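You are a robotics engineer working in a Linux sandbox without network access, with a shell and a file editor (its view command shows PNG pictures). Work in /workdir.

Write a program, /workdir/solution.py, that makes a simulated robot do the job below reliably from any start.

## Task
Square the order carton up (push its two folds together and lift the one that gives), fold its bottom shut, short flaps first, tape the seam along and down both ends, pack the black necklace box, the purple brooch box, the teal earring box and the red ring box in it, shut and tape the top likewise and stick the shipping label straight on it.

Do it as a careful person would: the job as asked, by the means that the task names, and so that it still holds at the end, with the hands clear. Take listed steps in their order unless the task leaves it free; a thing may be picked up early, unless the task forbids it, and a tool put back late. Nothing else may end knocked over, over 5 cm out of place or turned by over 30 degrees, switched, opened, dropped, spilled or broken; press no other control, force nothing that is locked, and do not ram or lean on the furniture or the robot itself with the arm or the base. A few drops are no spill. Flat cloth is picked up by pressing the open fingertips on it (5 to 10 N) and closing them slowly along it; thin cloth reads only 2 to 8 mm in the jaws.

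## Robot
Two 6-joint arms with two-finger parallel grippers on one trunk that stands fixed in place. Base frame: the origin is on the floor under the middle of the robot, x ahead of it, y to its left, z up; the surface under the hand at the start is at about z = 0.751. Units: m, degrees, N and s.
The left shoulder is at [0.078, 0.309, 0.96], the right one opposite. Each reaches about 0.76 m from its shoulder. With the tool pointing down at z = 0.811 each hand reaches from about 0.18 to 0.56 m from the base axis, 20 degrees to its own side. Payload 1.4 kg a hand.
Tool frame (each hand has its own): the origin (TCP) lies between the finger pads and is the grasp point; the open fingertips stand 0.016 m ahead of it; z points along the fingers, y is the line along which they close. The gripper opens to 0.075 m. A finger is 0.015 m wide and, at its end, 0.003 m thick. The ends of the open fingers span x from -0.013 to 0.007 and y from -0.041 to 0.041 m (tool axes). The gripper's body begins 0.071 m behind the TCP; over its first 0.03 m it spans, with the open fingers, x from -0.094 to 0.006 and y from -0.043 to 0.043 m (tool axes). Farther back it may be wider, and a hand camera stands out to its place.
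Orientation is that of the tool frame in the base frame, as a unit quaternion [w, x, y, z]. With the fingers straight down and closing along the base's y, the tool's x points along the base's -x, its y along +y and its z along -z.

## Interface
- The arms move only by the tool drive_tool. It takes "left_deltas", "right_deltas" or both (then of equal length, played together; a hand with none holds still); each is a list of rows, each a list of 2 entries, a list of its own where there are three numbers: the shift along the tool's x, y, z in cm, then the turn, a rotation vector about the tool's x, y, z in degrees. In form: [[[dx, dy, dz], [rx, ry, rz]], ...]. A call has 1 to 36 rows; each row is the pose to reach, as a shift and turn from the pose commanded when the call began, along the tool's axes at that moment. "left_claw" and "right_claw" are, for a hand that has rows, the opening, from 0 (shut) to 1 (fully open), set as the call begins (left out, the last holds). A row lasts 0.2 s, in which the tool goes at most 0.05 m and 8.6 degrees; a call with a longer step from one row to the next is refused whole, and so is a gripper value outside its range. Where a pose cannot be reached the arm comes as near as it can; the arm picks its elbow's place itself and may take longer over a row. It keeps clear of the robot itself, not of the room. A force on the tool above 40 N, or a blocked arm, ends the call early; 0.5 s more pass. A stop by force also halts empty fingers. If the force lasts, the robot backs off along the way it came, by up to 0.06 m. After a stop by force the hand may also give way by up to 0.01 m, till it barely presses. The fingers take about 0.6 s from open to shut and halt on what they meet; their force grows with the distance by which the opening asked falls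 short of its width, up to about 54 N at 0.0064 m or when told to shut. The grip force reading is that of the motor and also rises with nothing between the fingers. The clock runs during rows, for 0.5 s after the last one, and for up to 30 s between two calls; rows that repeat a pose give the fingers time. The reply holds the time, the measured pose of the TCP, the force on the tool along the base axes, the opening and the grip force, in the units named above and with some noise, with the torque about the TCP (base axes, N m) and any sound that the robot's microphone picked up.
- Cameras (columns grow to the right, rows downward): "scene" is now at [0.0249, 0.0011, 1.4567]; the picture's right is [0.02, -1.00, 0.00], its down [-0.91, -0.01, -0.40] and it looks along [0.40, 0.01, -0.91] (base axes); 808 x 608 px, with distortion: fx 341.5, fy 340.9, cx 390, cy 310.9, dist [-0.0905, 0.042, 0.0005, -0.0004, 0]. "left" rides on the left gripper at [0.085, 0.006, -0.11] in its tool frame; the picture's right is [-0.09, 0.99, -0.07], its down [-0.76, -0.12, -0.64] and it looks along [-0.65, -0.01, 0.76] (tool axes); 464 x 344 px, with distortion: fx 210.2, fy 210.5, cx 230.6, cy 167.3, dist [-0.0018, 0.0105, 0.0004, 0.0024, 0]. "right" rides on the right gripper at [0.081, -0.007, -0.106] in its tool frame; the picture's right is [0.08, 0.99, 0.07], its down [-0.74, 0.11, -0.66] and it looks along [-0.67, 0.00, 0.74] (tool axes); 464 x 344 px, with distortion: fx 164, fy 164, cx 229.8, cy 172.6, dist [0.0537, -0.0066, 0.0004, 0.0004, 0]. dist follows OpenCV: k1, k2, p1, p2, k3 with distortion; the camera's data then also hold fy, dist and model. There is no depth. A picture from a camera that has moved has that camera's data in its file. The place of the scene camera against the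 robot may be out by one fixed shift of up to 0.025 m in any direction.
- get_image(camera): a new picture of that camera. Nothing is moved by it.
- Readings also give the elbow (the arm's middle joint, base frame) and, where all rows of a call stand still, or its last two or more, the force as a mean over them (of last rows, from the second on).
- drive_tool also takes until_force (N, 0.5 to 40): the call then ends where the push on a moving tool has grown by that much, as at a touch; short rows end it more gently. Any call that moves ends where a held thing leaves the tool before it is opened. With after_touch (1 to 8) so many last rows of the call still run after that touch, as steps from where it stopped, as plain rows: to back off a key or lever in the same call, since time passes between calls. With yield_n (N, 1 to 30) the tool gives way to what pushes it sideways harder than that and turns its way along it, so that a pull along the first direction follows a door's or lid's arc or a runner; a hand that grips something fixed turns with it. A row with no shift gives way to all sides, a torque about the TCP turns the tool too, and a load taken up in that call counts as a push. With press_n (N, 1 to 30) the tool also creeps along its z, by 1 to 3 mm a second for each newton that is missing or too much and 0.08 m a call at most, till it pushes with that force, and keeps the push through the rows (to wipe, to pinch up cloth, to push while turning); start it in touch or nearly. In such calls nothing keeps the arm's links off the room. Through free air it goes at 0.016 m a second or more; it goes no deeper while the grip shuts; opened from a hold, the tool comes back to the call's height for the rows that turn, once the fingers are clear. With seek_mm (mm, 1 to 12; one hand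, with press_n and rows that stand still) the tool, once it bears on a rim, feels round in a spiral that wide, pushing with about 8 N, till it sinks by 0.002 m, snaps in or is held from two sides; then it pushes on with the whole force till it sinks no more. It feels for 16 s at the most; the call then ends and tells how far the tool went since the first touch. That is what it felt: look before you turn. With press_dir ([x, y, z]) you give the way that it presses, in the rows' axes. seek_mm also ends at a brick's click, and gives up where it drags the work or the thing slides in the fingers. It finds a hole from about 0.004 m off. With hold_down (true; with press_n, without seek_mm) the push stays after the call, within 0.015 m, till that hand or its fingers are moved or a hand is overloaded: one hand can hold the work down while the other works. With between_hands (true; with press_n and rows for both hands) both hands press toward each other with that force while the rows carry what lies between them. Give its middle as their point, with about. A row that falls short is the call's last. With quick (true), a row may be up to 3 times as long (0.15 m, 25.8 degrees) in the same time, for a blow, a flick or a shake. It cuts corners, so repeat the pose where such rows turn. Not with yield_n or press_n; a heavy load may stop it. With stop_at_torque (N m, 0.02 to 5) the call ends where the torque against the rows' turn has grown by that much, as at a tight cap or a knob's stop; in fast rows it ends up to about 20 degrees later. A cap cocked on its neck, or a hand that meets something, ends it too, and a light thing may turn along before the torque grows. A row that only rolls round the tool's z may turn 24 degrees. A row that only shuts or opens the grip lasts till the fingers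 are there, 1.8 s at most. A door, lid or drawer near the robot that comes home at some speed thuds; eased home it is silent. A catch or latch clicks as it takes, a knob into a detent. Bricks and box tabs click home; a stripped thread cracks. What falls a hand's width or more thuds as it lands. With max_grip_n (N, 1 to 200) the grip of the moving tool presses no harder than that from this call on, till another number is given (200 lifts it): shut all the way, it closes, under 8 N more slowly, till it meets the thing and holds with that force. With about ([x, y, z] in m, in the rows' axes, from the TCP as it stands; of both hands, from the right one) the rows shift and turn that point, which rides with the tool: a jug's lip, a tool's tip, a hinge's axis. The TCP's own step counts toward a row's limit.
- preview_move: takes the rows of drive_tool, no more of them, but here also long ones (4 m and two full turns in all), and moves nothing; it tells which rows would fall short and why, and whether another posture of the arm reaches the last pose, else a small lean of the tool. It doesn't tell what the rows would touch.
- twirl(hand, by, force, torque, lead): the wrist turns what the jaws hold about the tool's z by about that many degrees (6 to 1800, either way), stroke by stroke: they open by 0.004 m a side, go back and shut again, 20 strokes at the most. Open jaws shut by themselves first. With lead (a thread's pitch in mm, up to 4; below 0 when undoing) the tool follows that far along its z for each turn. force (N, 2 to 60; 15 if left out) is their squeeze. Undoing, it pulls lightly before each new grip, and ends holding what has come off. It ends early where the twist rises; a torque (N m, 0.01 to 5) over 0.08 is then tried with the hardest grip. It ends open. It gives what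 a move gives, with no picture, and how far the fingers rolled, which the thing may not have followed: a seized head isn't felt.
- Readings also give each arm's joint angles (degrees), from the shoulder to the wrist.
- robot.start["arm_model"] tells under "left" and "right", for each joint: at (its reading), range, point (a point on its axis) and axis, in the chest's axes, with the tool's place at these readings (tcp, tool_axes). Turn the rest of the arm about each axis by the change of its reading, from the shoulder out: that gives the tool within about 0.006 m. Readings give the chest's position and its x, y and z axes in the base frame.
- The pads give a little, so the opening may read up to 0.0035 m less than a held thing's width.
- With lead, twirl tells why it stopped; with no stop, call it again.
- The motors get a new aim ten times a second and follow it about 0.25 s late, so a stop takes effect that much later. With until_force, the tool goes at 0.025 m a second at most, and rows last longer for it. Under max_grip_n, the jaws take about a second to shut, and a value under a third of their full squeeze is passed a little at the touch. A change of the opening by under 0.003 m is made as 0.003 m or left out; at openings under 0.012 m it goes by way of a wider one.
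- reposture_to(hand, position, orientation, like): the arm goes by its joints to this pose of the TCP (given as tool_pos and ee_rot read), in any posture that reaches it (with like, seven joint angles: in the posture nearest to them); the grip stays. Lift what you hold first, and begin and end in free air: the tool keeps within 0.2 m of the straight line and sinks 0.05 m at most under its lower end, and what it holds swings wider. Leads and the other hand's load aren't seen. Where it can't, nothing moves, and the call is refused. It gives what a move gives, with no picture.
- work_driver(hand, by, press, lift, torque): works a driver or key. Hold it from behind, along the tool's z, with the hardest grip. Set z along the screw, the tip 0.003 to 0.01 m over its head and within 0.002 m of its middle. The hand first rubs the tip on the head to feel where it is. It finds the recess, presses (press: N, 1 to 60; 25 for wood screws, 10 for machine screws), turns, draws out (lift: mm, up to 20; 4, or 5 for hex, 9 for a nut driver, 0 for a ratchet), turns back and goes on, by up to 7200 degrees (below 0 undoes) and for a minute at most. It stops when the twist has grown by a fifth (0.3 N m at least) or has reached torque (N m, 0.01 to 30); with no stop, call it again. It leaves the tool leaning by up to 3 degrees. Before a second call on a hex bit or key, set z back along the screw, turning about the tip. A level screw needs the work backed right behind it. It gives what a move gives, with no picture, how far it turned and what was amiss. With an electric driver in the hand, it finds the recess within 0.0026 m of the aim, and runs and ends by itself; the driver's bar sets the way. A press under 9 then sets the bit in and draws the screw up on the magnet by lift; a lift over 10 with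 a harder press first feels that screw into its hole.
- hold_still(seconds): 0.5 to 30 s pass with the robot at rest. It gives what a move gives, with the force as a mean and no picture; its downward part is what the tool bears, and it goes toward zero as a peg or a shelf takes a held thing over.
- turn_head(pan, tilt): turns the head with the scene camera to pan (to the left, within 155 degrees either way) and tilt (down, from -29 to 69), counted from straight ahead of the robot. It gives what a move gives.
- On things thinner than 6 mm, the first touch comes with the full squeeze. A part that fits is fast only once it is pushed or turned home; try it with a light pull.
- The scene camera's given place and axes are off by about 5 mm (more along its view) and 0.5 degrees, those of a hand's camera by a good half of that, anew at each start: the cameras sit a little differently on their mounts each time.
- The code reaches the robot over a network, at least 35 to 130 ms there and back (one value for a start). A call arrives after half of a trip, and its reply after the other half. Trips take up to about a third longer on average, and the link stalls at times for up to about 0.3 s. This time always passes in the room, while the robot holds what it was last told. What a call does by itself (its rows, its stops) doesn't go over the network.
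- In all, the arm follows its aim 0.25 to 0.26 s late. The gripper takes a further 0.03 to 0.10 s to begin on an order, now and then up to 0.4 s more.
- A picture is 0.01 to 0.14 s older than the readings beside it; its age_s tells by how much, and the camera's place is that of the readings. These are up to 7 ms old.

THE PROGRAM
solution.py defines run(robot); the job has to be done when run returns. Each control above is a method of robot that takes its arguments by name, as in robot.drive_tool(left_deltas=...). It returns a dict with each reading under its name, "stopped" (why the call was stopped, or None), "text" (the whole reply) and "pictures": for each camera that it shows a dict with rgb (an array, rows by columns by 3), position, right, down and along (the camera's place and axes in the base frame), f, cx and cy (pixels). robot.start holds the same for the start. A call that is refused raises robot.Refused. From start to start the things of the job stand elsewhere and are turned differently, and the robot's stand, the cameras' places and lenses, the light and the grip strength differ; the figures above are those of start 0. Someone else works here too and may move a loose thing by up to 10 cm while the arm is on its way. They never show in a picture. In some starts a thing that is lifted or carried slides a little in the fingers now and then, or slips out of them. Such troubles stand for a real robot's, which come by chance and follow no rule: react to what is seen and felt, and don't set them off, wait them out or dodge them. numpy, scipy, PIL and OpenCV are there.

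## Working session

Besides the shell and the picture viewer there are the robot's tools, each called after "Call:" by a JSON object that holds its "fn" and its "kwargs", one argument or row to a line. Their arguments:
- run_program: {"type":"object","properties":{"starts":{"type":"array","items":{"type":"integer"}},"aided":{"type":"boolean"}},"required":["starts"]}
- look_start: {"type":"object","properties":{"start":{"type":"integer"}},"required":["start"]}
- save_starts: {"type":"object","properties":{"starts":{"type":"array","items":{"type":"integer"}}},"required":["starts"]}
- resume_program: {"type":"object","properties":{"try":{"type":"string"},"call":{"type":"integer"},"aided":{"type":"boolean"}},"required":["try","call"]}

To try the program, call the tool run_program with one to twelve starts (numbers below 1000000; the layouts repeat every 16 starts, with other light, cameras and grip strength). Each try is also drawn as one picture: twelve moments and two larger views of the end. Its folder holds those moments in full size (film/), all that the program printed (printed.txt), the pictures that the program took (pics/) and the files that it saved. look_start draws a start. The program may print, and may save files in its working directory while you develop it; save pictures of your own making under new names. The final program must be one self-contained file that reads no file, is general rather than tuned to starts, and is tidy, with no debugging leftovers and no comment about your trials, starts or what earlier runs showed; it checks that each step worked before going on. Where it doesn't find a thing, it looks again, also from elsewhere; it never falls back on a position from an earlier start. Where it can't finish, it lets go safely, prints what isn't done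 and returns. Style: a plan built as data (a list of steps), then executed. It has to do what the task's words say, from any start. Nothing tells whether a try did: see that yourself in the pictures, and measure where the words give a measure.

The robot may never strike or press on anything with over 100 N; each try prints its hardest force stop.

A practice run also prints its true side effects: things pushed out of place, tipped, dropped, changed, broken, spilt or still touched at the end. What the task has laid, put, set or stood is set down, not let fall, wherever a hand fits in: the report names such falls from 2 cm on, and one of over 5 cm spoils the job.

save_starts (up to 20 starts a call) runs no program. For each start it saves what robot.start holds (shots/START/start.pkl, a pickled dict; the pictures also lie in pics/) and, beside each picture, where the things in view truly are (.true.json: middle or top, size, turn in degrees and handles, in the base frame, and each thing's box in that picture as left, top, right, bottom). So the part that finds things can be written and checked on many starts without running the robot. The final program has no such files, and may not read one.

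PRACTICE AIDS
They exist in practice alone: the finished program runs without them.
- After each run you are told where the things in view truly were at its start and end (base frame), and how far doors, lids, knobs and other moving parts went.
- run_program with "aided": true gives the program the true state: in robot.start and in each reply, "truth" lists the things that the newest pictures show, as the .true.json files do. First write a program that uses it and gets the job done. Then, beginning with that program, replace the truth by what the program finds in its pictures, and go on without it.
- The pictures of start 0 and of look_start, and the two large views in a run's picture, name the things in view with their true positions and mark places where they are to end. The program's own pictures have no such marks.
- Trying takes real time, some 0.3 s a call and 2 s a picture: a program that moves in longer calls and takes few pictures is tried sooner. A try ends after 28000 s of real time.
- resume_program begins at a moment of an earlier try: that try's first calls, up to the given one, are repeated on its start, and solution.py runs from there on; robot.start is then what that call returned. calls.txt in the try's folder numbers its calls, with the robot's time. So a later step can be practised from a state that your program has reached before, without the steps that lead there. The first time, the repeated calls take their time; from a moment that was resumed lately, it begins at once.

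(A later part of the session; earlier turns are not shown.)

```bash
cd /workdir && cat dev/room.py dev/job.py dev/dbg.py
```

```text
# ---------------------------------------------------------------- shapes and clearances

TABLE_DEPTH = 0.478


def block(centre, axes, size):
    """A box as one row of numbers: middle, axes, half sizes."""
    return np.r_[centre, np.ravel(axes), np.asarray(size) / 2]


def distances(points, blocks):
    """Distance of each point from the nearest block; below zero inside one."""
    axes = blocks[:, 3:12].reshape(-1, 3, 3)
    over = np.abs(points @ axes - np.einsum("ni,nij->nj", blocks[:, :3], axes)[:, None]) - blocks[:, None, 12:]
    outside = np.maximum(over, 0)
    return (np.sqrt(np.einsum("nmi,nmi->nm", outside, outside)) + np.minimum(over.max(2), 0)).min(0)


def skin(sections, spacing=0.011):
    """Points on a body given by its sections (z, x from, x to, y from, y to)."""
    points = []
    for a, b in zip(sections, sections[1:]):
        for z, x0, x1, y0, y1 in np.linspace(a, b, math.ceil(np.abs(np.subtract(a, b)).max() / spacing) + 1):
            xs, ys = (np.linspace(lo, hi, math.ceil((hi - lo) / spacing) + 1) for lo, hi in ((x0, x1), (y0, y1)))
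            points += [(x, y, z) for x in xs for y in ys if x in (x0, x1) or y in (y0, y1)]
    return np.unique(np.round(points, 5), axis=0)


FINGER = skin([(0.015, -0.008, 0.007, 0, 0.003), (0, -0.02, 0.007, 0, 0.006), (-0.02, -0.04, 0.007, 0, 0.012),
               (-0.038, -0.06, 0.007, 0, 0.021), (-0.052, -0.095, 0.007, 0, 0.03)])
PALM = skin([(-0.057, -0.095, 0.007, -0.045, 0.045), (-0.085, -0.095, 0.007, -0.045, 0.045)], 0.016)
KNOBS = np.array([(-0.044, 0, z, 0.031) for z in (-0.1, -0.125, -0.15, -0.175)]
                 + [(x, 0, -0.122, 0.012) for x in (0, 0.02, 0.04, 0.06)] + [(0.095, 0, -0.123, 0.021)])


def hand_balls(pose, gap):
    """The gripper and its camera as balls (x, y, z, radius)."""
    finger = FINGER + [0, gap / 2, 0]
    points = np.vstack([finger, finger * [1, -1, 1], PALM])
    balls = np.vstack([np.c_[points, np.zeros(len(points))], KNOBS])
    balls[:, :3] = balls[:, :3] @ pose[1].T + pose[0]
    return balls


def link_balls(kin, q):
    """Upper arm, forearm and wrist as balls."""
    shoulder, elbow, pitch, wrist, _, _ = kin.links(q)
    across = turn(Z, q[0])[:, 1]
    corner = elbow + 0.06 * turn(across, kin.BEND - 90) @ unit(pitch - elbow)
    motor = wrist + 0.063 * cross(wrist - pitch, across) / kin.WRIST
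    return np.vstack([np.linspace(np.r_[a, ra], np.r_[b, rb], n) for a, ra, b, rb, n in (
        ((shoulder + elbow) / 2, 0.04, elbow, 0.05, 4), (corner, 0.045, pitch, 0.04, 8), (pitch, 0.042, motor, 0.032, 3),
        (wrist, 0.032, motor, 0.032, 3), (motor, 0.032, motor + (pitch - wrist) * 0.6, 0.036, 2))])


def filled(blocks, spacing=0.025):
    """Points all over some blocks."""
    points = []
    for b in blocks:
        grid = np.meshgrid(*(np.linspace(-h, h, math.ceil(2 * h / spacing) + 1) if h > 0.002 else [0] for h in b[12:]))
        points.append(b[:3] + np.reshape(grid, (3, -1)).T @ b[3:12].reshape(3, 3).T)
    return np.vstack(points)


def tune(cost, usual, spread, rounds=7, batch=30):
    """The values near the usual ones for which a cost is least, and that cost."""
    usual, spread = np.array(usual, float), np.array(spread, float)
    dice = np.random.default_rng(0)
    tried = [(cost(usual), np.zeros(len(usual)))]
    width = np.full(len(usual), 1.2)
    for k in range(rounds if tried[0][0] > 0.02 else 0):
        for _ in range(batch if k else 2 * batch):
            x = tried[dice.integers(min(len(tried), 4)) if k else 0][1] + width * dice.standard_normal(len(usual))
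            if k == 0 or 0.1 * x @ x < tried[3][0]:
                tried.append((cost(usual + x * spread) + 0.1 * x @ x, x))
        tried.sort(key=lambda t: t[0])
        width = 0.4 * width + 0.4 * np.std([x for _, x in tried[:6]], 0)
    total, x = tried[0]
    return usual + x * spread, total - 0.1 * x @ x


class Room:
    """What stands around, and moves that keep clear of it."""

    def __init__(self, rig, level):
        self.rig, self.level = rig, level
        self.things = {"table": [block([0.9, 0, level - 0.1], np.eye(3), [1.6, 3, 0.2])],
                       "robot": [block([0.035, 0, 0.85], np.eye(3), [0.25, 0.87, 0.106]),
                                 block([-0.04, 0, 1.2], np.eye(3), [0.08, 0.08, 0.62]),
                                 block([0.02, 0, 1.46], np.eye(3), [0.14, 0.16, 0.12])]}
        self.load, self.taken_at = {h: np.zeros((0, 3)) for h in HANDS}, {}

    def blocks(self, skip=()):
        return np.vstack([b for name, b in self.things.items() if name not in skip])

    def space(self, points, name):
        """How far some points of a thing lie from the void before the table and from all other things, taken to reach far down."""
        blocks, (back,) = self.blocks([name, "table"]), self.things["back"]
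        blocks[:, [2, 14]] += [-0.1, 0.1]
        normal = back[3:12:3]
        before = ((back[:3] - points * [1, 1, 0] - self.level * Z) @ normal - back[12]) / np.hypot(*normal[:2])
        return np.minimum(distances(points.reshape(-1, 3), blocks).reshape(before.shape), TABLE_DEPTH + 0.025 - before)

    def carry(self, hand, name):
        """From now on a thing rides with a hand."""
        p, R = self.taken_at[hand] = self.rig.arm[hand].pose
        self.load[hand] = (filled(self.things.pop(name)) - p) @ R

    def drop(self, hand):
        self.load[hand] = np.zeros((0, 3))
        self.taken_at.pop(hand, None)

    def balls(self, hand, q, gap=None):
        arm = self.rig.arm[hand]
        p, R = pose = arm.true_pose(q, 0)
        load = self.load[hand] @ R.T + p
        return np.vstack([link_balls(arm.kin, q + arm.zero) + np.r_[arm.shift, 0], np.c_[load, np.zeros(len(load))],
                          hand_balls(pose, arm.gap if gap is None else gap)])

    def clearance(self, hand, q, gap, blocks):
        """An arm's balls and their distance from some blocks. The robot judges the way to its own body by its readings."""
        balls = self.balls(hand, q, gap)
        clear = (distances(balls[:, :3], blocks) - balls[:, 3]).min()
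        if clear < 0.04:
            read = hand_balls(self.rig.arm[hand].kin.pose(q), gap)
            clear = min(clear, (distances(read[:, :3], np.array(self.things["robot"])) - read[:, 3]).min())
        return balls, clear

    @staticmethod
    def between(a, b):
        """Clearance between two arms, beyond what the robot itself insists on."""
        a, b = (s[(s[:, 3] > 0) | (np.arange(len(s)) % 3 == 0)] for s in (a, b))
        ra, rb = (s[:, 3] + 0.03 * (s[:, 3] >= 0.04) for s in (a, b))
        return (cdist(a[:, :3], b[:, :3]) - ra[:, None] - rb).min() - 0.012

    def other(self, hand):
        hand = HANDS[1 - HANDS.index(hand)]
        return self.balls(hand, self.rig.arm[hand].want)

    def squeeze(self, poses, gap, blocks, want=0.02, snug=None):
        """How awkward some hands' poses are: 0 with room and reach to spare, about 4 with none.

        The whole arm should keep `want` from the blocks; `snug` ones may be near the fingertips.
        """
        cost, shapes = 0.0, []
        for hand, pose in poses.items():
            arm = self.rig.arm[hand]
            spare = arm.margin(pose)
            cost += 4 * max(0, 1 - spare / 12) ** 2
            if spare <= 0:
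                cost += 8
                continue
            balls, clear = self.clearance(hand, arm.joints(pose), gap[hand] if isinstance(gap, dict) else gap, blocks)
            shapes.append(balls)
            cost += 4 * max(0, 1 - clear / want) ** 2
            if snug is not None:
                behind = np.clip(np.abs((balls[:, :3] - pose[0]) @ pose[1][:, 2] - TIP[2]) / 4 - 0.007, -0.005, 0.012)
                cost += 4 * max(0, (behind + balls[:, 3] - distances(balls[:, :3], snug)).max() / 0.012) ** 2
        if len(shapes) == 2:
            cost += 4 * max(0, 1 - self.between(*shapes) / 0.025) ** 2
        return cost

    def route(self, hand, goal, gap, want=0.03):
        """Joint angles to pass on a clear way to the goal; where no wide way is found, on a narrow one."""
        arm, blocks, other = self.rig.arm[hand], self.blocks(), self.other(hand)

        def clearance(q):
            balls, clear = self.clearance(hand, q, gap, blocks)
            return min(clear, self.between(balls, other))

        def length(a, b):
            return np.linalg.norm((a - b) * [0.008, 0.008, 0.007, 0.0045, 0.0035, 0.0025])

        ends = [(q, clearance(q) - 0.003) for q in (arm.want, goal)]

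        def clear(a, b):
            n = 2 + int(length(a, b) / 0.025)
            for s in sorted(np.arange(1, n + 1), key=lambda i: -(i & -i) - n * (i == n)):
                q = a + (b - a) * s / n
                if clearance(q) < min(want, *(c + 3 * want * length(q, e) for e, c in ends)):
                    return False
            return True

        if clear(arm.want, goal):
            return [goal]
        dice = np.random.default_rng(0)
        trees = [[arm.want]], [[goal]]
        for tree in trees:
            p, R = arm.true_pose(tree[0][0], 0)
            for up in (0.03, 0.07, 0.12):
                if arm.margin((p + up * Z, R)) > 1 and clear(tree[-1][-1], arm.joints((p + up * Z, R))):
                    tree.append(tree[-1] + [arm.joints((p + up * Z, R))])
        found = [a + b[::-1] for a, b in product(*trees) if clear(a[-1], b[-1])]
        for k in range(0 if found else 600):
            q = arm.want + dice.random() * (goal - arm.want) + [0, -8, -4, 0, 0, 0]
            q = np.clip(q + dice.standard_normal(6) * min(12 + k / 8, 35), arm.kin.LOW + 10, arm.kin.HIGH - 10)
            links = []
            for tree in trees:
                near = min(tree, key=lambda chain: length(chain[-1], q) + 0.05 * len(chain))
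                for stop in (q, near[-1] + (q - near[-1]) * min(0.5, 0.08 / length(q, near[-1]))):
                    if stop[2] > 20 and clear(near[-1], stop):
                        tree.append(near + [stop])
                        links += [tree[-1]] if stop is q else []
                        break
            if len(links) == 2:
                found.append(links[0] + links[1][-2::-1])
                if len(found) == 5:
                    break
        if not found:
            check(want > 0.01, f"the {hand} arm finds no clear way")
            return self.route(hand, goal, gap, 0.005)
        return min(found, key=lambda chain: sum(map(length, chain, chain[1:])))[1:]

    def go(self, hand, goal, claw=None):
        """Through free air to a pose or to joint angles."""
        arm = self.rig.arm[hand]
        goal = arm.joints(goal) if isinstance(goal, tuple) else np.array(goal, float)
        gap = max(arm.gap, FULL_GAP * (claw or 0))
        for _ in range(2):
            step = 0.035 if len(self.load[hand]) else 0.05
            if not self.rig.swing({hand: self.route(hand, goal, gap)}, {} if claw is None else {hand: claw}, step):
                return
        raise Trouble(f"the {hand} arm was stopped on its way")


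# ---------------------------------------------------------------- the things of the job

LENGTH, WIDTH, DEPTH, FLAP, CARD = 0.21, 0.145, 0.095, 0.073, 0.003
LABEL, FEEDER = (0.114, 0.076, 0.0), (0.118, 0.12, 0.075)
BOXES = {"black necklace box": (0.125, 0.042, 0.028), "purple brooch box": (0.085, 0.054, 0.032),
         "teal earring box": (0.07, 0.05, 0.03), "red ring box": (0.048, 0.048, 0.04)}


class Block:
    """A box, the label or its feeder."""

    def __init__(self, p, R, size):
        self.p, self.R, self.size = np.array(p, float), R, np.array(size)

    def shifted(self, x):
        return Block(self.p + [x[0], x[1], 0], turn(Z, x[2]) @ self.R, self.size)

    def blocks(self):
        return np.array([block(self.p, self.R, self.size)])


class Carton:
    """The carton's place and shape.

    Its x runs along the long walls and its z toward the end being worked on (end 0).
    Sides 0 and 2 are the long ones. Flap angles count inward from straight on.
    """

    def __init__(self, p, R, skew=90.0, flaps=0.0):
        self.p, self.R, self.skew = np.array(p, float), R, skew
        self.flaps = np.zeros((2, 4)) + flaps

    @property
    def place(self):
        return np.array([*self.p[:2], bearing(self.R[:, 0])])

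    @property
    def lid(self):
        """The middle of the shut flaps' upper face."""
        return self.p + (DEPTH / 2 + 0.002) * Z

    def moved(self, x, y, yaw):
        return Carton([x, y, self.p[2]], turn(Z, yaw - bearing(self.R[:, 0])) @ self.R, self.skew, self.flaps)

    def shifted(self, x):
        """Changed in place (x, y, yaw), skew and the angles of four flaps."""
        return self.sheared(max(self.skew + x[3], 1.5)).moved(*self.place + x[:3]).folded(*self.flaps[0] + x[4:])

    def folded(self, *angles):
        return Carton(self.p, self.R, self.skew, [angles, self.flaps[1]])

    def sheared(self, skew):
        """With the walls at another angle, side 0 staying where it is."""
        new = Carton(self.p, self.R, skew, self.flaps)
        return Carton(self.p + self.corners()[0] - new.corners()[0], self.R, skew, self.flaps)

    def corners(self):
        """The middles of the four creases between the walls; 0 and 2 are the two folds."""
        u, d = self.R[:, 0] * LENGTH / 2, self.R @ turn(Z, self.skew)[:, 0] * WIDTH / 2
        return self.p + np.array([-u - d, u - d, u + d, d - u])

    def side(self, i):
        """The middle of a wall's inner face, the way it runs and the way out."""
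        corners = self.corners()
        a, b = corners[i % 4], corners[(i + 1) % 4]
        along = unit(b - a)
        return (a + b) / 2, along, cross(along, self.R[:, 2])

    def hinge(self, i, end=0):
        middle, _, out = self.side(i)
        return middle + out * CARD / 2 + self.R[:, 2] * (1 - 2 * end) * (DEPTH / 2 - 0.0035 * (i % 2))

    def flap(self, i, end=0, angle=None):
        """The way from a flap's hinge to its free edge, and the way its outer face looks."""
        a = math.radians(self.flaps[end, i] if angle is None else angle)
        up, out = self.R[:, 2] * (1 - 2 * end), self.side(i)[2]
        return up * math.cos(a) - out * math.sin(a), up * math.sin(a) + out * math.cos(a)

    def blocks(self):
        """Four walls, the four flaps of end 0, the four of end 1."""
        walls, flaps = [], [[], []]
        for i in range(4):
            middle, along, out = self.side(i)
            span = (LENGTH, WIDTH)[i % 2]
            walls.append(block(middle + out * CARD / 2, np.c_[along, self.R[:, 2], out], [span, DEPTH - 0.007 * (i % 2), CARD]))
            for end in (0, 1):
                run, face = self.flap(i, end)
                flaps[end].append(block(self.hinge(i, end) + run * FLAP / 2, np.c_[along, run, face], [span - 0.005, FLAP, CARD]))
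        return np.array(walls + flaps[0] + flaps[1])


class Gun:
    """The tape gun. Its origin is the middle of the roll; x runs from the handle to the nose, z to the hub."""

    ROLLER, TEETH, HANDLE = np.array([0.1025, -0.0585, 0]), np.array([0.093, -0.033, 0]), np.array([-0.125, -0.025, 0])
    HUB, GROOVE, HEIGHT = np.array([0, 0, 0.025]), 0.035, 0.058

    def __init__(self, p, R):
        self.p, self.R = p, R

    def shifted(self, x):
        return Gun(self.p + [x[0], x[1], 0], turn(Z, x[2]) @ self.R)

    def at(self, local):
        return self.p + local @ self.R.T

    def blocks(self):
        return np.array([block(self.at(self.HANDLE), self.R, [0.135, 0.024, 0.04]),
                         block(self.at([0.072, -0.035, 0]), self.R @ turn(Z, -38), [0.1, 0.034, 0.058])]
                        + [block(self.p, self.R @ turn(Z, a), [0.105, 0.052, 0.058]) for a in (0, 45, 90, 135)])


# ---------------------------------------------------------------- the job's state and common moves

DOWN = frame(-Z, x=-X)
PARK = {"left": np.array([25.0, 0, 95, 70, 0, 0]), "right": np.array([-45.0, 0, 95, 70, 0, 0])}
LIFT = np.array([0.0, -9, 0, 9, 0, 0])

# The carton's places (x, y, yaw) at which both arms have the most reach to spare.
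FOR_SQUARING, FOR_THE_BOTTOM = (0.395, -0.165, -96), (0.42, -0.195, -49)
FOR_PACKING, FOR_THE_TOP = (0.415, -0.32, -83), (0.458, -0.21, -48)


def bearing(v):
    return math.degrees(math.atan2(v[1], v[0]))


def other_hand(hand):
    return HANDS[1 - HANDS.index(hand)]


def raised(pose, by):
    return pose[0] + by * Z, pose[1]


def backed(pose, by):
    return pose[0] - by * pose[1][:, 2], pose[1]


def leaning(way, pitch):
    """Axes of a hand that points down and, by some degrees, along a level direction."""
    return turn(cross(way, Z), pitch) @ frame(-Z, x=-way)


def touch(point, toward, R, gap=0.0):
    """The pose in which the fingertips' foremost corner in a direction lies at a point."""
    n = np.tanh(8 * toward @ R)
    return point - R @ [0.0075 * n[0] - 0.0005, (gap / 2 + 0.003) * n[1], TIP[2]], R


class Job:
    """The robot, what it knows of the room, and the moves that all steps share."""

    def __init__(self, robot):
        self.rig = Rig(robot)
        self.arm = self.rig.arm
        self.room = self.carton = self.gun_home = self.held = None
        self.things, self.tries = {}, 0

    def move(self, goals, **options):
        """Straight moves, given as poses by hand or as a list of such."""
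        if isinstance(goals, list):
            goals = {h: [g[h] for g in goals] for h in goals[0]}
        push = {h: self.arm[h].push for h in goals}
        stopped = self.rig.line(goals, **options)
        if stopped and "left the tool" in stopped and not any(len(self.room.load[h]) for h in goals):
            push.update(options.get("push", {}))
            goals, push = ({h: v[-1] if isinstance(v, list) else v for h, v in by_hand.items()} for by_hand in (goals, push))
            stopped = self.rig.line(goals, **{**options, "push": push})
        check(not stopped, f"a move was stopped ({stopped})")

    def go(self, hand, goal, gap=None):
        self.room.go(hand, goal, None if gap is None else gap / FULL_GAP)

    def jaws(self, hands, gap, **options):
        self.rig.grip({h: gap / FULL_GAP for h in ([hands] if isinstance(hands, str) else hands)}, **options)

    def bear(self, **forces):
        """Change what the hands push with, where they are."""
        self.move({h: self.arm[h].aim for h in forces}, rest=2, push=forces)

    def park(self, *hands):
        for hand in hands or HANDS:
            if np.abs(self.arm[hand].want - PARK[hand]).max() > 3:
                self.go(hand, PARK[hand])

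    def look(self, camera="scene"):
        """A picture in which the arms are left out."""
        view = self.rig.look(camera)
        view.cover(np.vstack([self.room.balls(hand, arm.bent) for hand, arm in self.arm.items()]))
        return view

    def heard(self, sound):
        return sound in self.rig.reply["text"].partition("heard")[2].partition("\n")[0]

    def expect(self, carton):
        self.carton = carton
        self.room.things["carton"] = carton.blocks()
        return carton

    def note(self, name, thing):
        self.things[name] = thing
        self.room.things[name] = thing.blocks()
        return thing

    def crowding(self, thing, name="carton", want=0.03):
        """How near a thing would come to the others: 0 with room to spare, 4 in touch."""
        shell = filled(thing.blocks(), 0.04)
        return 4 * max(0, 1 - self.room.space(np.vstack([shell, shell + (thing.p - shell) * LEVEL / 2]), name).min() / want) ** 2

import os, pickle, time, json
np.set_printoptions(precision=3, suppress=True, linewidth=200)
_LOG = open('log.txt', 'w') if '/runs/' in os.getcwd() else None
_CALLS = []
TRUTH = {}
_N = [0, 0]
def log(*a):
    print(*a, file=_LOG, flush=True)
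FRESH = []
def note_truth(reply):
    if sum('flap' in t['name'] for t in reply.get('truth') or []) >= 2: FRESH[:] = reply['truth']
    for t in reply.get('truth') or []:
        TRUTH[t['name']] = t
_LAST = {}
def carton_state(reply):
    s = []
    for t in reply.get('truth') or []:
        n = t['name']
        if n in ('order carton back wall', 'order carton right wall') and any(o['name'] == 'order carton left wall' for o in reply['truth']): continue
        if 'now' in t: w = '%s=%s' % (''.join(w[0] for w in n.split()[2:]) if 'back' not in n else 'k' + ''.join(w[0] for w in n.split()[3:]), ('%.1f' if 1 < abs(t['now']) < 4 else '%.0f') % t['now']); w = w.replace('=-0', '=0')
        elif n == 'order carton': w = 'C%s y%g t%g' % (t['centre'], t['yaw'], t['tilt'])
        elif n in ('red tape gun', 'shipping label'): w = '%s%s y%g t%g' % (n.split()[-1], t['centre'], t['yaw'], t['tilt'])
        else: continue
        if _LAST.get(n, w.split('=')[0] + '=0') != w: s.append(w.replace(', ', ','))
        _LAST[n] = w
    return ' '.join(sorted(s))
class Counted:
    def __init__(s, robot, n0=0): s._r = robot; s.start = robot.start; s.Refused = robot.Refused; _N[0] = n0
    def __getattr__(s, k):
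        f = getattr(s._r, k)
        def g(**kw):
            _N[0] += 1
            return f(**kw)
        return g
def _i(v): return '[' + ' '.join('%d' % round(x) for x in v) + ']'
def after_call(rig, call, reply):
    if not _LOG: return
    note_truth(reply)
    _CALLS.append(dict(n=_N[0], call=call, reply={k: v for k, v in reply.items() if k != 'pictures'}, arms={h: dict(a.__dict__, kin=None) for h, a in rig.arm.items()}))
    with open('calls.pkl', 'ab') as f: pickle.dump(_CALLS[-1], f)
    s = '#%d t=%.0f' % (_N[0], reply['clock'])
    for h, a in rig.arm.items():
        if h + '_deltas' in call:
            s += ' %s%s e%s f%s g%.1f' % (h[0], _i(1000 * a.pose[0]), _i(1000 * (a.pose[0] - a.aim[0])), _i(a.felt), 1000 * a.gap)
    extra = [l for l in reply['text'].split('\n') if not l.startswith(('left_', 'right_', 'clock', 'chest', 'head pan', 'left joints', 'right joints'))]
    log(s, ' / '.join(extra), carton_state(reply))
def after_look(rig, view, reply):
    if not _LOG: return
    note_truth(reply)
    name = '%03d%s' % (_N[0], view.camera[0])
    cv2.imwrite(name + '.png', np.ascontiguousarray(view.rgb[..., ::-1]))
    pickle.dump(dict(view=dict(view.__dict__, rgb=None, free=None), truth=reply.get('truth'), arms={h: dict(a.__dict__, kin=None) for h, a in rig.arm.items()}), open(name + '.pkl', 'wb'))
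    log('PIC', name, carton_state(reply))
def checkpoint(rig, name, **extra):
    if not _LOG: return
    pickle.dump(dict(n=_N[0], mount=rig.mount, seat=rig.seat, arms={h: dict(a.__dict__, kin=None) for h, a in rig.arm.items()}, truth=TRUTH, extra=extra), open('ck%d.pk' % _N[0], 'wb'))
    log('CHECKPOINT', name, _N[0])
def rdir(run):
    import glob
    return '/workdir/runs/%03d_start%d' % run if isinstance(run, tuple) else glob.glob('/workdir/runs/%03d_*' % run)[0]
def restore(robot, run, n, base=None):
    import glob
    f = glob.glob(rdir(run) + '/ck%d.pk' % n)
    if not f and not base: base = run, max(k for k in (int(os.path.basename(f)[2:-3]) for f in glob.glob(rdir(run) + '/ck*.pk')) if k < n)
    d = pickle.load(open(f[0] if f else rdir(base[0]) + '/ck%d.pk' % base[1], 'rb'))
    if not f:
        f = open(rdir(run) + '/calls.pkl', 'rb')
        while True:
            c = pickle.load(f); d['truth'].update({t['name']: t for t in c['reply'].get('truth') or []})
            if c['n'] == n: d['arms'] = c['arms']; break
    r = Counted(robot, n)
    if 'left_joint angles' not in r.start: r.start = r.hold_still(seconds=0.5)
    rig = Rig(r); rig.seat = d['seat']; rig.mount = d['mount']; TRUTH.update(d['truth'])
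    for h, a in rig.arm.items(): a.__dict__.update({k: v for k, v in d['arms'][h].items() if k != 'kin'})
    if hasattr(type(robot), 'DRY'): robot.adopt(rig, d['truth'])
    return rig, d['extra']
DOWN = frame(-Z, -X)
def lean(hand, p, pitch, roll=0):
    """tool leaning out in the arm's own plane"""
    d = np.array(p)[:2] - Kinematics(hand).base[:2]
    return turn(Z, math.degrees(math.atan2(d[1], d[0]))) @ turn(Y, -pitch) @ DOWN @ turn(Z, roll)
def wall(): return TRUTH['order carton left wall']['now']
OFF = np.array([-.0035, .0005, -.0025])
def folds(z0):
    T = TRUTH
    u = turn(Z, T['order carton']['yaw']) @ X; v = np.cross(Z, u)
    A = np.array(T['order carton']['centre']) + OFF - 0.105 * u; A[2] = z0
    return A, u, v
def wait(g, s):
    r = g.take(g.robot.hold_still(seconds=s)); note_truth(r); log('wait', s, carton_state(r))
def bye(g):
    g.robot.turn_head(pan=150, tilt=-25)
def vp(arm, eye, target, low=0.8, off=22):
    best = None
    for r in range(0, 360, 10):
        d = np.array(target) - eye
        R = turn(d, r) @ frame(d, x=[0.3, 0.2, 1]) @ turn(Y, off); pose = np.array(eye) - R @ [0.083, 0, -0.108], R
        m = min(arm.margin(pose), 30) - abs(arm.joints(pose)[5]) * 0.05 if arm.margin(pose) > 0 else -99
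        if pose[0][2] > low and (best is None or m > best[0]): best = m, pose
    if best[0] < 0: log('VP margin', best[0], eye)
    return best[1]
def piv(n): return np.array(TRUTH['order carton ' + n]['pivot']) + OFF
def axis(n): return unit(TRUTH['order carton ' + n]['axis'])
def true_carton(g, work='bottom'):
    """carton from the truth in the last reply"""
    T = {t['name'][13:]: t for t in FRESH or TRUTH.values() if 'pivot' in t}
    names = ['front', 'right', 'back', 'left']; th = 90
    for n in ('left wall', 'right wall', 'back wall'):
        if 'order carton ' + n in TRUTH and th == 90: th = TRUTH['order carton ' + n]['now'] if n[0] != 'b' else 180 - TRUTH['order carton ' + n]['now']
    for n in ('left wall', 'right wall', 'back wall'):
        if n in T: th = T[n]['now'] if n[0] != 'b' else 180 - T[n]['now']
    m = Carton([0, 0, 0], np.eye(3), th); a, b, P, Q = [], [], [], []
    for i, s in enumerate(names):
        if s + ' wall' in T: a.append(Z); b.append(T[s + ' wall']['axis'])
        for e, en in enumerate(('bottom', 'top')):
            n = f'{s} {en} flap'
            m.flaps[e, i] = TRUTH.get('order carton ' + n, {'now': 0})['now']
            if n in T: a.append(m.side(i)[1] * (2 * e - 1)); b.append(T[n]['axis']); P.append(m.hinge(i, e)); Q.append(T[n]['pivot'])
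    P, Q = np.array(P), np.array(Q)
    R = Rot.align_vectors(np.vstack([b, 10 * (Q - Q.mean(0))]), np.vstack([a, 10 * (P - P.mean(0))]))[0].as_matrix()
    p = Q.mean(0) - R @ P.mean(0) + OFF
    if work == 'bottom': return Carton(p, R, th, m.flaps)
    return Carton(p, R @ turn(X, 180), 180 - th, m.flaps[::-1][:, [2, 1, 0, 3]])
def true_gun():
    t = TRUTH['red tape gun']; R = turn(Z, t['yaw'])
    return Gun(np.array(t['centre']) + OFF + R @ [0.039, 0.008, 0], R)
def true_room(g, z0):
    room = Room(g, z0)
    for n, t in TRUTH.items():
        if 'size' in t and (n.endswith(' box') or 'label' in n): room.things[n] = [block(np.array(t['centre']) + OFF, turn(Z, t.get('yaw', 0)), t['size'])]
    if 'red tape gun' in TRUTH: room.things['gun'] = true_gun().blocks()
    room.things['back'] = [block([TRUTH['label feeder']['centre'][0] + 0.31, 0, z0 + 0.2], np.eye(3), [0.4, 2, 0.4])]
    return room
def bearing(v): return math.degrees(math.atan2(v[1], v[0]))
def sweep(g, ps, **k): return g.line({h: [p[h] for p in ps] for h in ps[0]}, **{'step': 0.02, **k})
def peek(g, room, h, eye, target):
    A = g.arm[h]; blocks = room.blocks(); other = room.other(h)
    def cost(q):
        if (q < A.kin.LOW + 6).any() or (q > A.kin.HIGH - 6).any() or q[2] < 25: return 1e4
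        p, R = A.true_pose(q, 0); e = p + R @ [0.083, 0, -0.108]; d = R @ turn(Y, -25) @ Z
        b = room.balls(h, q); k = min((distances(b[:, :3], blocks) - b[:, 3]).min(), room.between(b, other))
        return np.sum((e - eye) ** 2) / 0.02 ** 2 + np.sum((d - unit(target - e)) ** 2) / 0.08 ** 2 + 300 * max(0, 1 - k / 0.035) ** 2
    q, k = tune(cost, A.USUAL, [40, 30, 35, 50, 50, 70], 16, 60); log('peek', q, k)
    room.go(h, q); g.robot.hold_still(seconds=0.5); return g.look(h)
import sys
VERBOSE = bool(os.environ.get('V'))
_tune, _squeeze, _WHY = tune, Room.squeeze, [None]
def tune(cost, usual, spread, *a, **k):
    x, c = _tune(cost, usual, spread, *a, **k); _WHY[0] = []
    if c > 0.7: cost(x)
    why, _WHY[0] = _WHY[0], None; f = sys._getframe(1)
    if c > 0.7 and f.f_code.co_name not in ('grasp_to_pass', '<genexpr>') or VERBOSE: log('  tune', f.f_code.co_name, '[' + ' '.join('%.3g' % v if abs(v) < 1 else '%.0f' % v for v in np.round(x, 3)) + ']', '%.1f' % c, ' '.join('%d:%s' % (i, w) for i, w in enumerate(why) if w))
    return x, c
def _why(room, poses, gap, blocks, want=0.02, snug=None):
    c = _squeeze(room, poses, gap, blocks, want, snug)
    if _WHY[0] is not None:
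        s, sh = [], []
        for h, pose in poses.items() if c > 0.4 else ():
            m = room.rig.arm[h].margin(pose)
            if m < 9: s.append('%sm%.0f' % (h[0], m))
            if m <= 0: continue
            b = room.balls(h, room.rig.arm[h].joints(pose), gap[h] if isinstance(gap, dict) else gap); sh.append(b)
            d = (distances(b[:, :3], blocks) - b[:, 3]).min()
            if d < 0.7 * want: s.append('%s>%s%.0f' % (h[0], min(room.things, key=lambda n: abs((distances(b[:, :3], np.array(room.things[n])) - b[:, 3]).min() - d))[:5], 1000 * d))
            if snug is not None:
                back = TIP[2] - (b[:, :3] - pose[0]) @ pose[1][:, 2]; e = np.clip(np.abs(back) / 4 - 0.007, -0.005, 0.012) + b[:, 3] - distances(b[:, :3], snug); i = e.argmax()
                if e[i] > 0.003: s.append('%ssnug%.0f@%.0f' % (h[0], 1000 * (distances(b[i:i + 1, :3], snug)[0] - b[i, 3]), 1000 * back[i]))
        if len(sh) == 2 and room.between(*sh) < 0.018: s.append('arms%.0f' % (1000 * room.between(*sh)))
        _WHY[0].append(','.join(s))
    return c
Room.squeeze = _why
if not _LOG:
    def check(fine, otherwise):
        if not fine: log('  (check:', otherwise + ')')
```

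```bash
cd /workdir && cat dev/sight_things.py dev/sight_gun.py dev/sight_carton.py dev/see.py dev/truesight.py
```

```text
# ---------------------------------------------------------------- finding things in a picture

WORK = np.array([0.45, 0.0, 0.0])
COLOURS = dict(zip(BOXES, np.array([(4.25, 0.04, 0.08), (4.8, 0.3, -0.32), (5.0, -0.48, -0.19), (4.6, 0.92, 0.45)])[..., None, None]))
CARD_TINT, TINT_MEASURE = np.array([0.2, 0.42]), np.array([[4.0, 14.0], [6.0, -9.0]])
GOLD = np.array([5.4, 0.15, 0.6])[:, None, None]


def best(finds):
    """Every finder gives a score and the thing."""
    return max(finds, key=lambda find: find[0])


def size_of(colours):
    return np.sqrt(np.sum(colours ** 2, -3))


def find_box(view, name, size, centre, reach):
    """A box that stands at a centre's height: its lid has its colour, four edges and gold lettering."""
    def score(patch):
        inner = rims(patch, size, -0.01, -0.002)
        lid = inner.mean(0)
        gold = np.sum((patch(-0.014, 0.014, -0.004, 0.004) - lid) * (GOLD - lid), 0) / (size_of(GOLD - lid) ** 2 + 0.1)
        off = size_of((inner - COLOURS[name]) * [[[0.3]], [[1]], [[1]]]).mean(0)
        edges = np.sqrt(np.minimum(size_of(rims(patch, size, 0, 0.004) - rims(patch, size, -0.004, 0)), 0.8)).mean(0)
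        return edges + np.minimum(2 * gold, 1) - 2 * off - size_of(inner - lid).mean(0)

    fits = []
    for points, p, R in scan(view, centre + size[2] * Z, reach, range(0, 180, 9), score, size[0] / 2 + 0.006)[:3]:
        share, box = fit_edges(view, Block(p - size[2] / 2 * Z, R, size).shifted, [0.004, 0.004, 6], spacing=0.003)
        fits.append((points + 2 * share, box))
    return best(fits)


def find_label(view, centre, reach, yaws):
    """A white sheet that is lighter than what is round it."""
    def score(patch):
        inner = rims(patch, LABEL, -0.008, -0.002)
        step = np.minimum(np.einsum("i,sixy->sxy", [1, -1, -1], inner - rims(patch, LABEL, 0.002, 0.008)), 1)
        return step.mean(0) + step.min(0) - 2 * size_of(inner[:, 1:]).mean(0) + np.minimum(inner[:, 0].min(0) - 5.1, 0)

    points, p, R = scan(view, centre, reach, yaws, score, LABEL[0] / 2 + 0.008)[0]
    share, label = fit_edges(view, Block(p, R, LABEL).shifted, [0.004, 0.004, 4], (3, 2, 2), spacing=0.003)
    return points + share, label


def find_held_label(view, tip, way):
    """The label as it droops from the fingertips."""
    def model(x):
        R = turn(Z, bearing(way) + x[2]) @ turn(Y, DROOP + x[3])
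        return Block(tip + R @ [LABEL[0] / 2 - LABEL_BITE + x[0], x[1], 0], R, LABEL)

    light, red, yellow = np.moveaxis(view.planes[::2, ::2], 2, 0)
    white, spread = np.clip(np.minimum(light - 5, 0.2 - np.hypot(red, yellow - 0.04)) * 15, -0.6, 1), [0.002, 0.002, 6, 6]
    first, _ = tune(lambda x: (white.size - covered(view, white, model(x).blocks())) / 5, np.zeros(4), spread, 8, 30)
    share, label = fit_edges(view, lambda x: model(first + x), spread, (3, 2, 2), spacing=0.003)
    return share * (covered(view, white, label.blocks()) > 30), label


def circle(radius, z, n=90):
    """Points round the z axis; given several radii, rows of points along spokes."""
    a = np.linspace(0, 2 * math.pi, n, endpoint=False)
    x, y = np.multiply.outer(np.cos(a), radius), np.multiply.outer(np.sin(a), radius)
    return np.stack([x, y, np.full(x.shape, z)], -1)


def hub_contrast(view, gun, shifts=NONE):
    """How much of the way round its hub the picture turns from red to yellow, for a gun shifted in many ways."""
    spokes = view.project(gun.at(circle(np.array([0.031, 0.04]), Gun.HUB[2], 30) + np.reshape(shifts, (-1, 1, 1, 3))))
    change = sample(view.planes @ np.float32([0, 1, -0.6]), spokes.reshape(-1, 60, 2)).reshape(-1, 30, 2) @ [1, -1]
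    shown = view.shows(spokes).all(2)
    return np.sum(np.tanh(change / 0.3) * shown, 1) / np.maximum(shown.sum(1), 8)


def fit_hub(view, model, x, spread):
    """Move a model gun onto the dark groove round its hub. Returns it and how far the groove is from round."""
    red = cv2.GaussianBlur(view.rgb[..., 0].astype(np.float32), (0, 0), 0.7)
    for reach in (0.004, 0.003):
        spokes = view.project(model(x).at(circle(Gun.GROOVE + np.linspace(-reach, reach, 61), Gun.HUB[2], 180)))
        spokes = spokes[view.shows(spokes).all(1)]
        if len(spokes) < 30:
            return model(x), 1.0
        light = sample(red, spokes)
        dark = np.maximum(1e-3, (0.6 * np.minimum(light[:, 0], light[:, -1]) + 0.4 * light.min(1))[:, None] - light)
        rays = view.rays((spokes * dark[..., None]).sum(1) / dark.sum(1)[:, None])

        def misses(x):
            gun = model(x)
            eye, d = (view.p - gun.at(Gun.HUB)) @ gun.R, rays @ gun.R
            return np.linalg.norm(eye - d * (eye[2] / d[:, 2:]), axis=1) - Gun.GROOVE

        x = least_squares(lambda y: np.r_[misses(y) / 0.0001, 0.3 * y / spread], x, x_scale=spread, loss="soft_l1").x
    return model(x), np.median(np.abs(misses(x)))


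def find_gun(view, centre, reach):
    """The gun on the table: its hub gives the place, its handle and its black roller the way it lies."""
    def handle(gun):
        return Block(gun.at(Gun.HANDLE), gun.R, [0.127, 0.02, 0.031]).blocks()

    def way(gun):
        roller = view.project(gun.at(Gun.ROLLER + circle(0.006, Gun.HUB[2], 8)))
        dark = view.shows(roller) * np.clip(4.8 - sample(view.planes, roller[None])[0] @ [1, 1, 0], 0, 0.6)
        return np.sum(agreement(view, handle(gun), marks) - 0.3) / 40 + dark.mean()

    steps, gun = np.arange(-reach, reach, 0.004), Gun(centre + Gun.HEIGHT / 2 * Z, np.eye(3))
    shifts = np.array(list(product(steps, steps, [0])))
    scores = hub_contrast(view, gun, shifts) * view.shows(view.project(gun.at(Gun.HUB + shifts)))
    gun, _ = fit_hub(view, gun.shifted(shifts[scores.argmax()]).shifted, NONE, np.array([0.003, 0.003, 1]))
    marks = edge_marks(handle(gun), 0.006)
    return scores.max(), max((gun.shifted([0, 0, yaw]) for yaw in range(360)), key=way)


def find_flat_carton(view, level):
    """A rectangle of card, turned the way that its slots show."""
    def score(patch):
        inner = rims(patch, FLAT, -0.015, -0.005)
        edges = np.sqrt(np.minimum(size_of((rims(patch, FLAT, 0.005, 0.015) - inner)[:, 1:]), 0.6))
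        return (edges - size_of(inner[:, 1:] - CARD_TINT[:, None, None]) - size_of(inner - inner.mean(0))).mean(0)

    _, p, R = scan(view, WORK - 0.2 * Y + (level + 0.008) * Z, 0.4, range(0, 180, 3), score, 0.2, 0.005)[0]
    fits = [fit_edges(view, Carton(p - 0.002 * Z, np.c_[u, Z, cross(u, Z)], 2).shifted, [0.005, 0.005, 2] + [0.1] * 5) for u in (R[:, 0], -R[:, 0])]
    return best(fits)


def tints(view, flat):
    """The colours of the card and of the table round it."""
    rings = view.project(flat.p + circle(np.array([0.09, 0.24]), 0))
    return np.median(sample(view.planes, rings)[..., 1:], 0) + [[0.04, 0.06], [0, 0]]


def find_carton(view, guess, colours, taped):
    """Fit a guess to the card's patch in the picture, then to its edges, and try the bent flaps at all angles."""
    card, table = (np.linalg.norm((view.planes[::2, ::2, 1:] - tint) @ TINT_MEASURE, axis=2) for tint in colours)
    likely, marks = np.clip(np.minimum(2.2 - card, table - card), -0.6, 1), edge_marks(guess.blocks(), 0.005)
    loose = (guess.flaps[0] > 15) & (not taped) & np.tile([True, guess.flaps[0, ::2].min() < 45], 2)
    skew = 6.0 if guess.flaps.max() < 45 else 0.5

    def fitting(carton):
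        surprise = np.minimum(np.abs(carton.flaps - guess.flaps), 30).sum() / 4
        return np.sum(agreement(view, carton.blocks(), marks) - 0.5) + covered(view, likely, carton.blocks()) / 20 - surprise

    carton = guess
    for spread in np.outer([1, 0.25], [0.03, 0.03, 8, skew]):
        x, _ = tune(lambda x: (likely.size - covered(view, likely, carton.shifted(np.pad(x, (0, 4))).blocks())) / 40, np.zeros(4), spread, 7, 20)
        carton = carton.shifted(np.pad(x, (0, 4)))
    _, carton = fit_edges(view, carton.shifted, [0.01, 0.01, 4, skew] + [0.2] * 4, (6, 5, 4, 3))
    for side in np.flatnonzero(loose):
        carton = max((carton.folded(*np.where(np.arange(4) == side, angle, carton.flaps[0])) for angle in range(0, 103, 3)), key=fitting)
    return fit_edges(view, carton.shifted, [0.005, 0.005, 2, 2, *np.where(carton.flaps[0] < 15, 0.7, 0.2)], (3, 2, 2))


# ---------------------------------------------------------------- looking

EYE = np.array([0.083, 0, -0.108])


def look_down_on(job, hand, spot):
    """A hand's picture of a spot from above."""
    arm, blocks = job.arm[hand], job.room.blocks()

    def cost(q):
        p, R = pose = arm.true_pose(q, 0)
        sight = spot - p - R @ EYE
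        return (2 * job.room.squeeze({hand: pose}, arm.gap, blocks, 0.04) + np.sum((sight / 0.1 + 3.3 * Z) ** 2)
                + np.sum(((unit(sight) @ R - turn(Y, -18) @ Z) / 0.15) ** 2))

    job.go(hand, arm.true_pose(tune(cost, arm.USUAL, [35, 20, 25, 30, 25, 50], 12, 40)[0], 0))
    job.rig.grip({hand: arm.claw})
    view = job.look(hand)
    job.park(hand)
    return view


def see(job, name, find, enough, near, camera="scene"):
    """Find a thing with a camera; failing that, with the free hands out of the way, and then with their cameras."""
    def views():
        yield job.look(camera)
        job.park(*free)
        yield job.look()
        for hand in free:
            with suppress(Trouble):
                yield look_down_on(job, hand, near * LEVEL + job.room.level * Z)

    free = [h for h in HANDS[::1 if near[1] > 0 else -1] if h not in job.room.carried and not job.arm[h].push.any()]
    for view in views():
        score, thing = find(view)
        note_seen(job, name, score, thing, view)
        if score > enough:
            return thing
    raise Trouble(f"the {name} is not to be seen")


def see_carton(job):
    """The carton as it should be by now; failing that, as it was last seen."""
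    def find(view):
        found = find_carton(view, job.carton, job.tints, job.taped)
        return found if found[0] > 0.5 else best([found, find_carton(view, job.things["carton"], job.tints, job.taped)])

    return job.expect(job.note("carton", see(job, "carton", find, 0.42, job.carton.p)))


def check_unmoved(job):
    """With the hands near it, the carton should still be where it was."""
    share, carton = find_carton(job.look(), job.carton, job.tints, True)
    note_seen(job, "carton?", share, carton, None)
    check(share > 0.35 and gulf(carton.place, job.carton.place) < 0.012, "the carton has been moved")


def see_gun(job, camera="scene"):
    near, reach = (job.things["gun"].p, 0.16) if "gun" in job.room.things else (WORK - 0.42 * Y, 0.32)
    return job.note("gun", see(job, "tape gun", lambda view: find_gun(view, near * LEVEL + job.room.level * Z, reach), 0.75, near, camera))


def see_box(job, name, camera="scene"):
    """A box near where it was; failing that, anywhere and on any face."""
    def find(view):
        found = find_box(view, name, size, near * LEVEL + floor, reach)
        return found if found[0] > 1.8 else best(find_box(view, name, BOXES[name] @ order, WORK + floor, 0.4) for order in np.array([[X, Y, Z], [X, Z, Y]]))

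    box, floor = job.things.get(name), job.room.level * Z
    near, size, reach = (box.p, box.size, 0.12) if box else (WORK + 0.1 * Y, BOXES[name], 0.3)
    return job.note(name, see(job, name, find, 1.7, near, camera))


def see_label(job):
    near = WORK + [0.12, 0.06, job.room.level + FEEDER[2]]
    label = job.note("label", see(job, "label", lambda view: find_label(view, near, 0.28, range(-54, 55, 6)), 1.8, near))
    job.note("feeder", Block(label.p + label.R @ [0.026, 0, -FEEDER[2] / 2], label.R, FEEDER))
    return label


def see_held_gun(job):
    """The gun's place in the right hand's axes."""
    view = job.rig.look("right")
    p, R = view.tool

    def model(x):
        S = R @ GUN_GRASP[1].T
        return Gun(p + S @ (x[:3] - GUN_GRASP[0]), S @ turn(Y, x[3]))

    shifts = np.array(list(product(range(-18, 19, 2), [0], range(-39, 28, 3)))) / 1000
    first = shifts[hub_contrast(view, model(np.zeros(4)), shifts).argmax()]
    gun, miss = fit_hub(view, model, np.r_[first, 0], np.array([0.01, 0.004, 0.015, 6]))
    log('  held', np.round(1000 * ((gun.p - p) @ R @ GUN_GRASP[1].T + GUN_GRASP[0]), 1), rotvec(GUN_GRASP[1] @ R.T @ gun.R), '%.3f mm' % (1000 * miss), '%.2f' % hub_contrast(view, gun)[0])
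    check(miss < 0.0003 and hub_contrast(view, gun)[0] > 0.6, "the tape gun is not in the hand")
    job.held = Gun((gun.p - p) @ R, R.T @ gun.R)
    return job.held


def look_around(job):
    """Learn the arms' and cameras' errors, and find the table and all things on it."""
    views, points = survey(job.rig)
    job.room = room = Room(job.rig, table_height(points))
    room.things["back"] = [backdrop(points)]
    job.expect(job.note("carton", see(job, "flat carton", lambda view: find_flat_carton(view, room.level), 0.42, WORK - 0.2 * Y)))
    job.tints = tints(views[-1], job.carton)
    see_label(job)
    job.gun_home = see_gun(job)
    for name in BOXES:
        see_box(job, name)
    job.park(*HANDS)

def is_dry(job): return hasattr(type(getattr(job.rig.robot, '_r', job.rig.robot)), 'DRY')
def t_carton(job):
    c = true_carton(job.rig, 'bottom')
    if c.R[2, 2] < -0.7: c = true_carton(job.rig, 'top')
    if c.R[2, 2] > 0.7 and job.carton and c.R[:, 0] @ job.carton.R[:, 0] < 0: c = Carton(c.p, c.R @ turn(Z, 180), c.skew, c.flaps[:, [2, 3, 0, 1]])
    return c
def t_block(name, size, dyaw=90):
    t = TRUTH[name]; return Block(np.array(t['centre']) + OFF, turn(Z, t['yaw'] + dyaw), size)
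def see_carton(job, **k):
    job.rig.look('scene')
    if is_dry(job) and job.carton: return job.carton
    c = t_carton(job)
    log('  carton', c.p, '%.1f' % bearing(c.R[:, 0]), 'up %.2f' % c.R[2, 2], c.skew, c.flaps[0], c.flaps[1])
    return job.expect(c)
def see_gun(job, camera='scene'):
    job.rig.look(camera); return job.note('gun', true_gun())
_shg = see_held_gun
def see_held_gun(job):
    if not is_dry(job): return _shg(job)
    job.held = Gun(-GUN_GRASP[1].T @ GUN_GRASP[0], GUN_GRASP[1].T); return job.held
def see_box(job, name, hand='scene'):
    job.rig.look(hand)
    return job.things[name] if is_dry(job) else job.note(name, t_block(name, BOXES[name]))
def is_packed(job, name):
    job.rig.look('right'); t = TRUTH[name]; d = (np.array(t['centre']) + OFF - job.carton.p) @ job.carton.R
    log('  packed', name, _i(1000 * d), 'yaw %.0f' % ((t['yaw'] + 180 - bearing(job.carton.R[:, 0])) % 180 - 90), t['tilt'])
    return (np.abs(d) < [0.1, 0.07, 0.04]).all()
def see_label(job):
    job.rig.look('scene'); return job.note('label', t_block('shipping label', LABEL))
def see_held_label(job, tip, way):
    job.rig.look('scene')
    if is_dry(job): return tip + way * 0.088, bearing(way)
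    t = TRUTH['shipping label']; yaw = (t['yaw'] + 90 - bearing(way) + 90) % 180 - 90 + bearing(way)
    return np.array(t['centre']) + OFF + turn(Z, yaw) @ turn(Y, t['tilt']) @ X * 0.057, yaw
def furnish(job, z0, points):
    job.room = Room(job.rig, z0); job.things = {}
    for name in BOXES: job.note(name, t_block(name, BOXES[name]))
    label = job.note('label', t_block('shipping label', LABEL)); way = label.R[:, 0] * np.sign(label.R[0, 0])
    f = job.note('feeder', Block(label.p + 0.026 * way - 0.0375 * Z, label.R, FEEDER))
    job.room.things['back'] = [backdrop(points)]
    job.gun_home = job.note('gun', true_gun())
    job.expect(t_carton(job))
def look_around(job):
    views, points = survey(job.rig); furnish(job, table_height(points), points); job.park()
```

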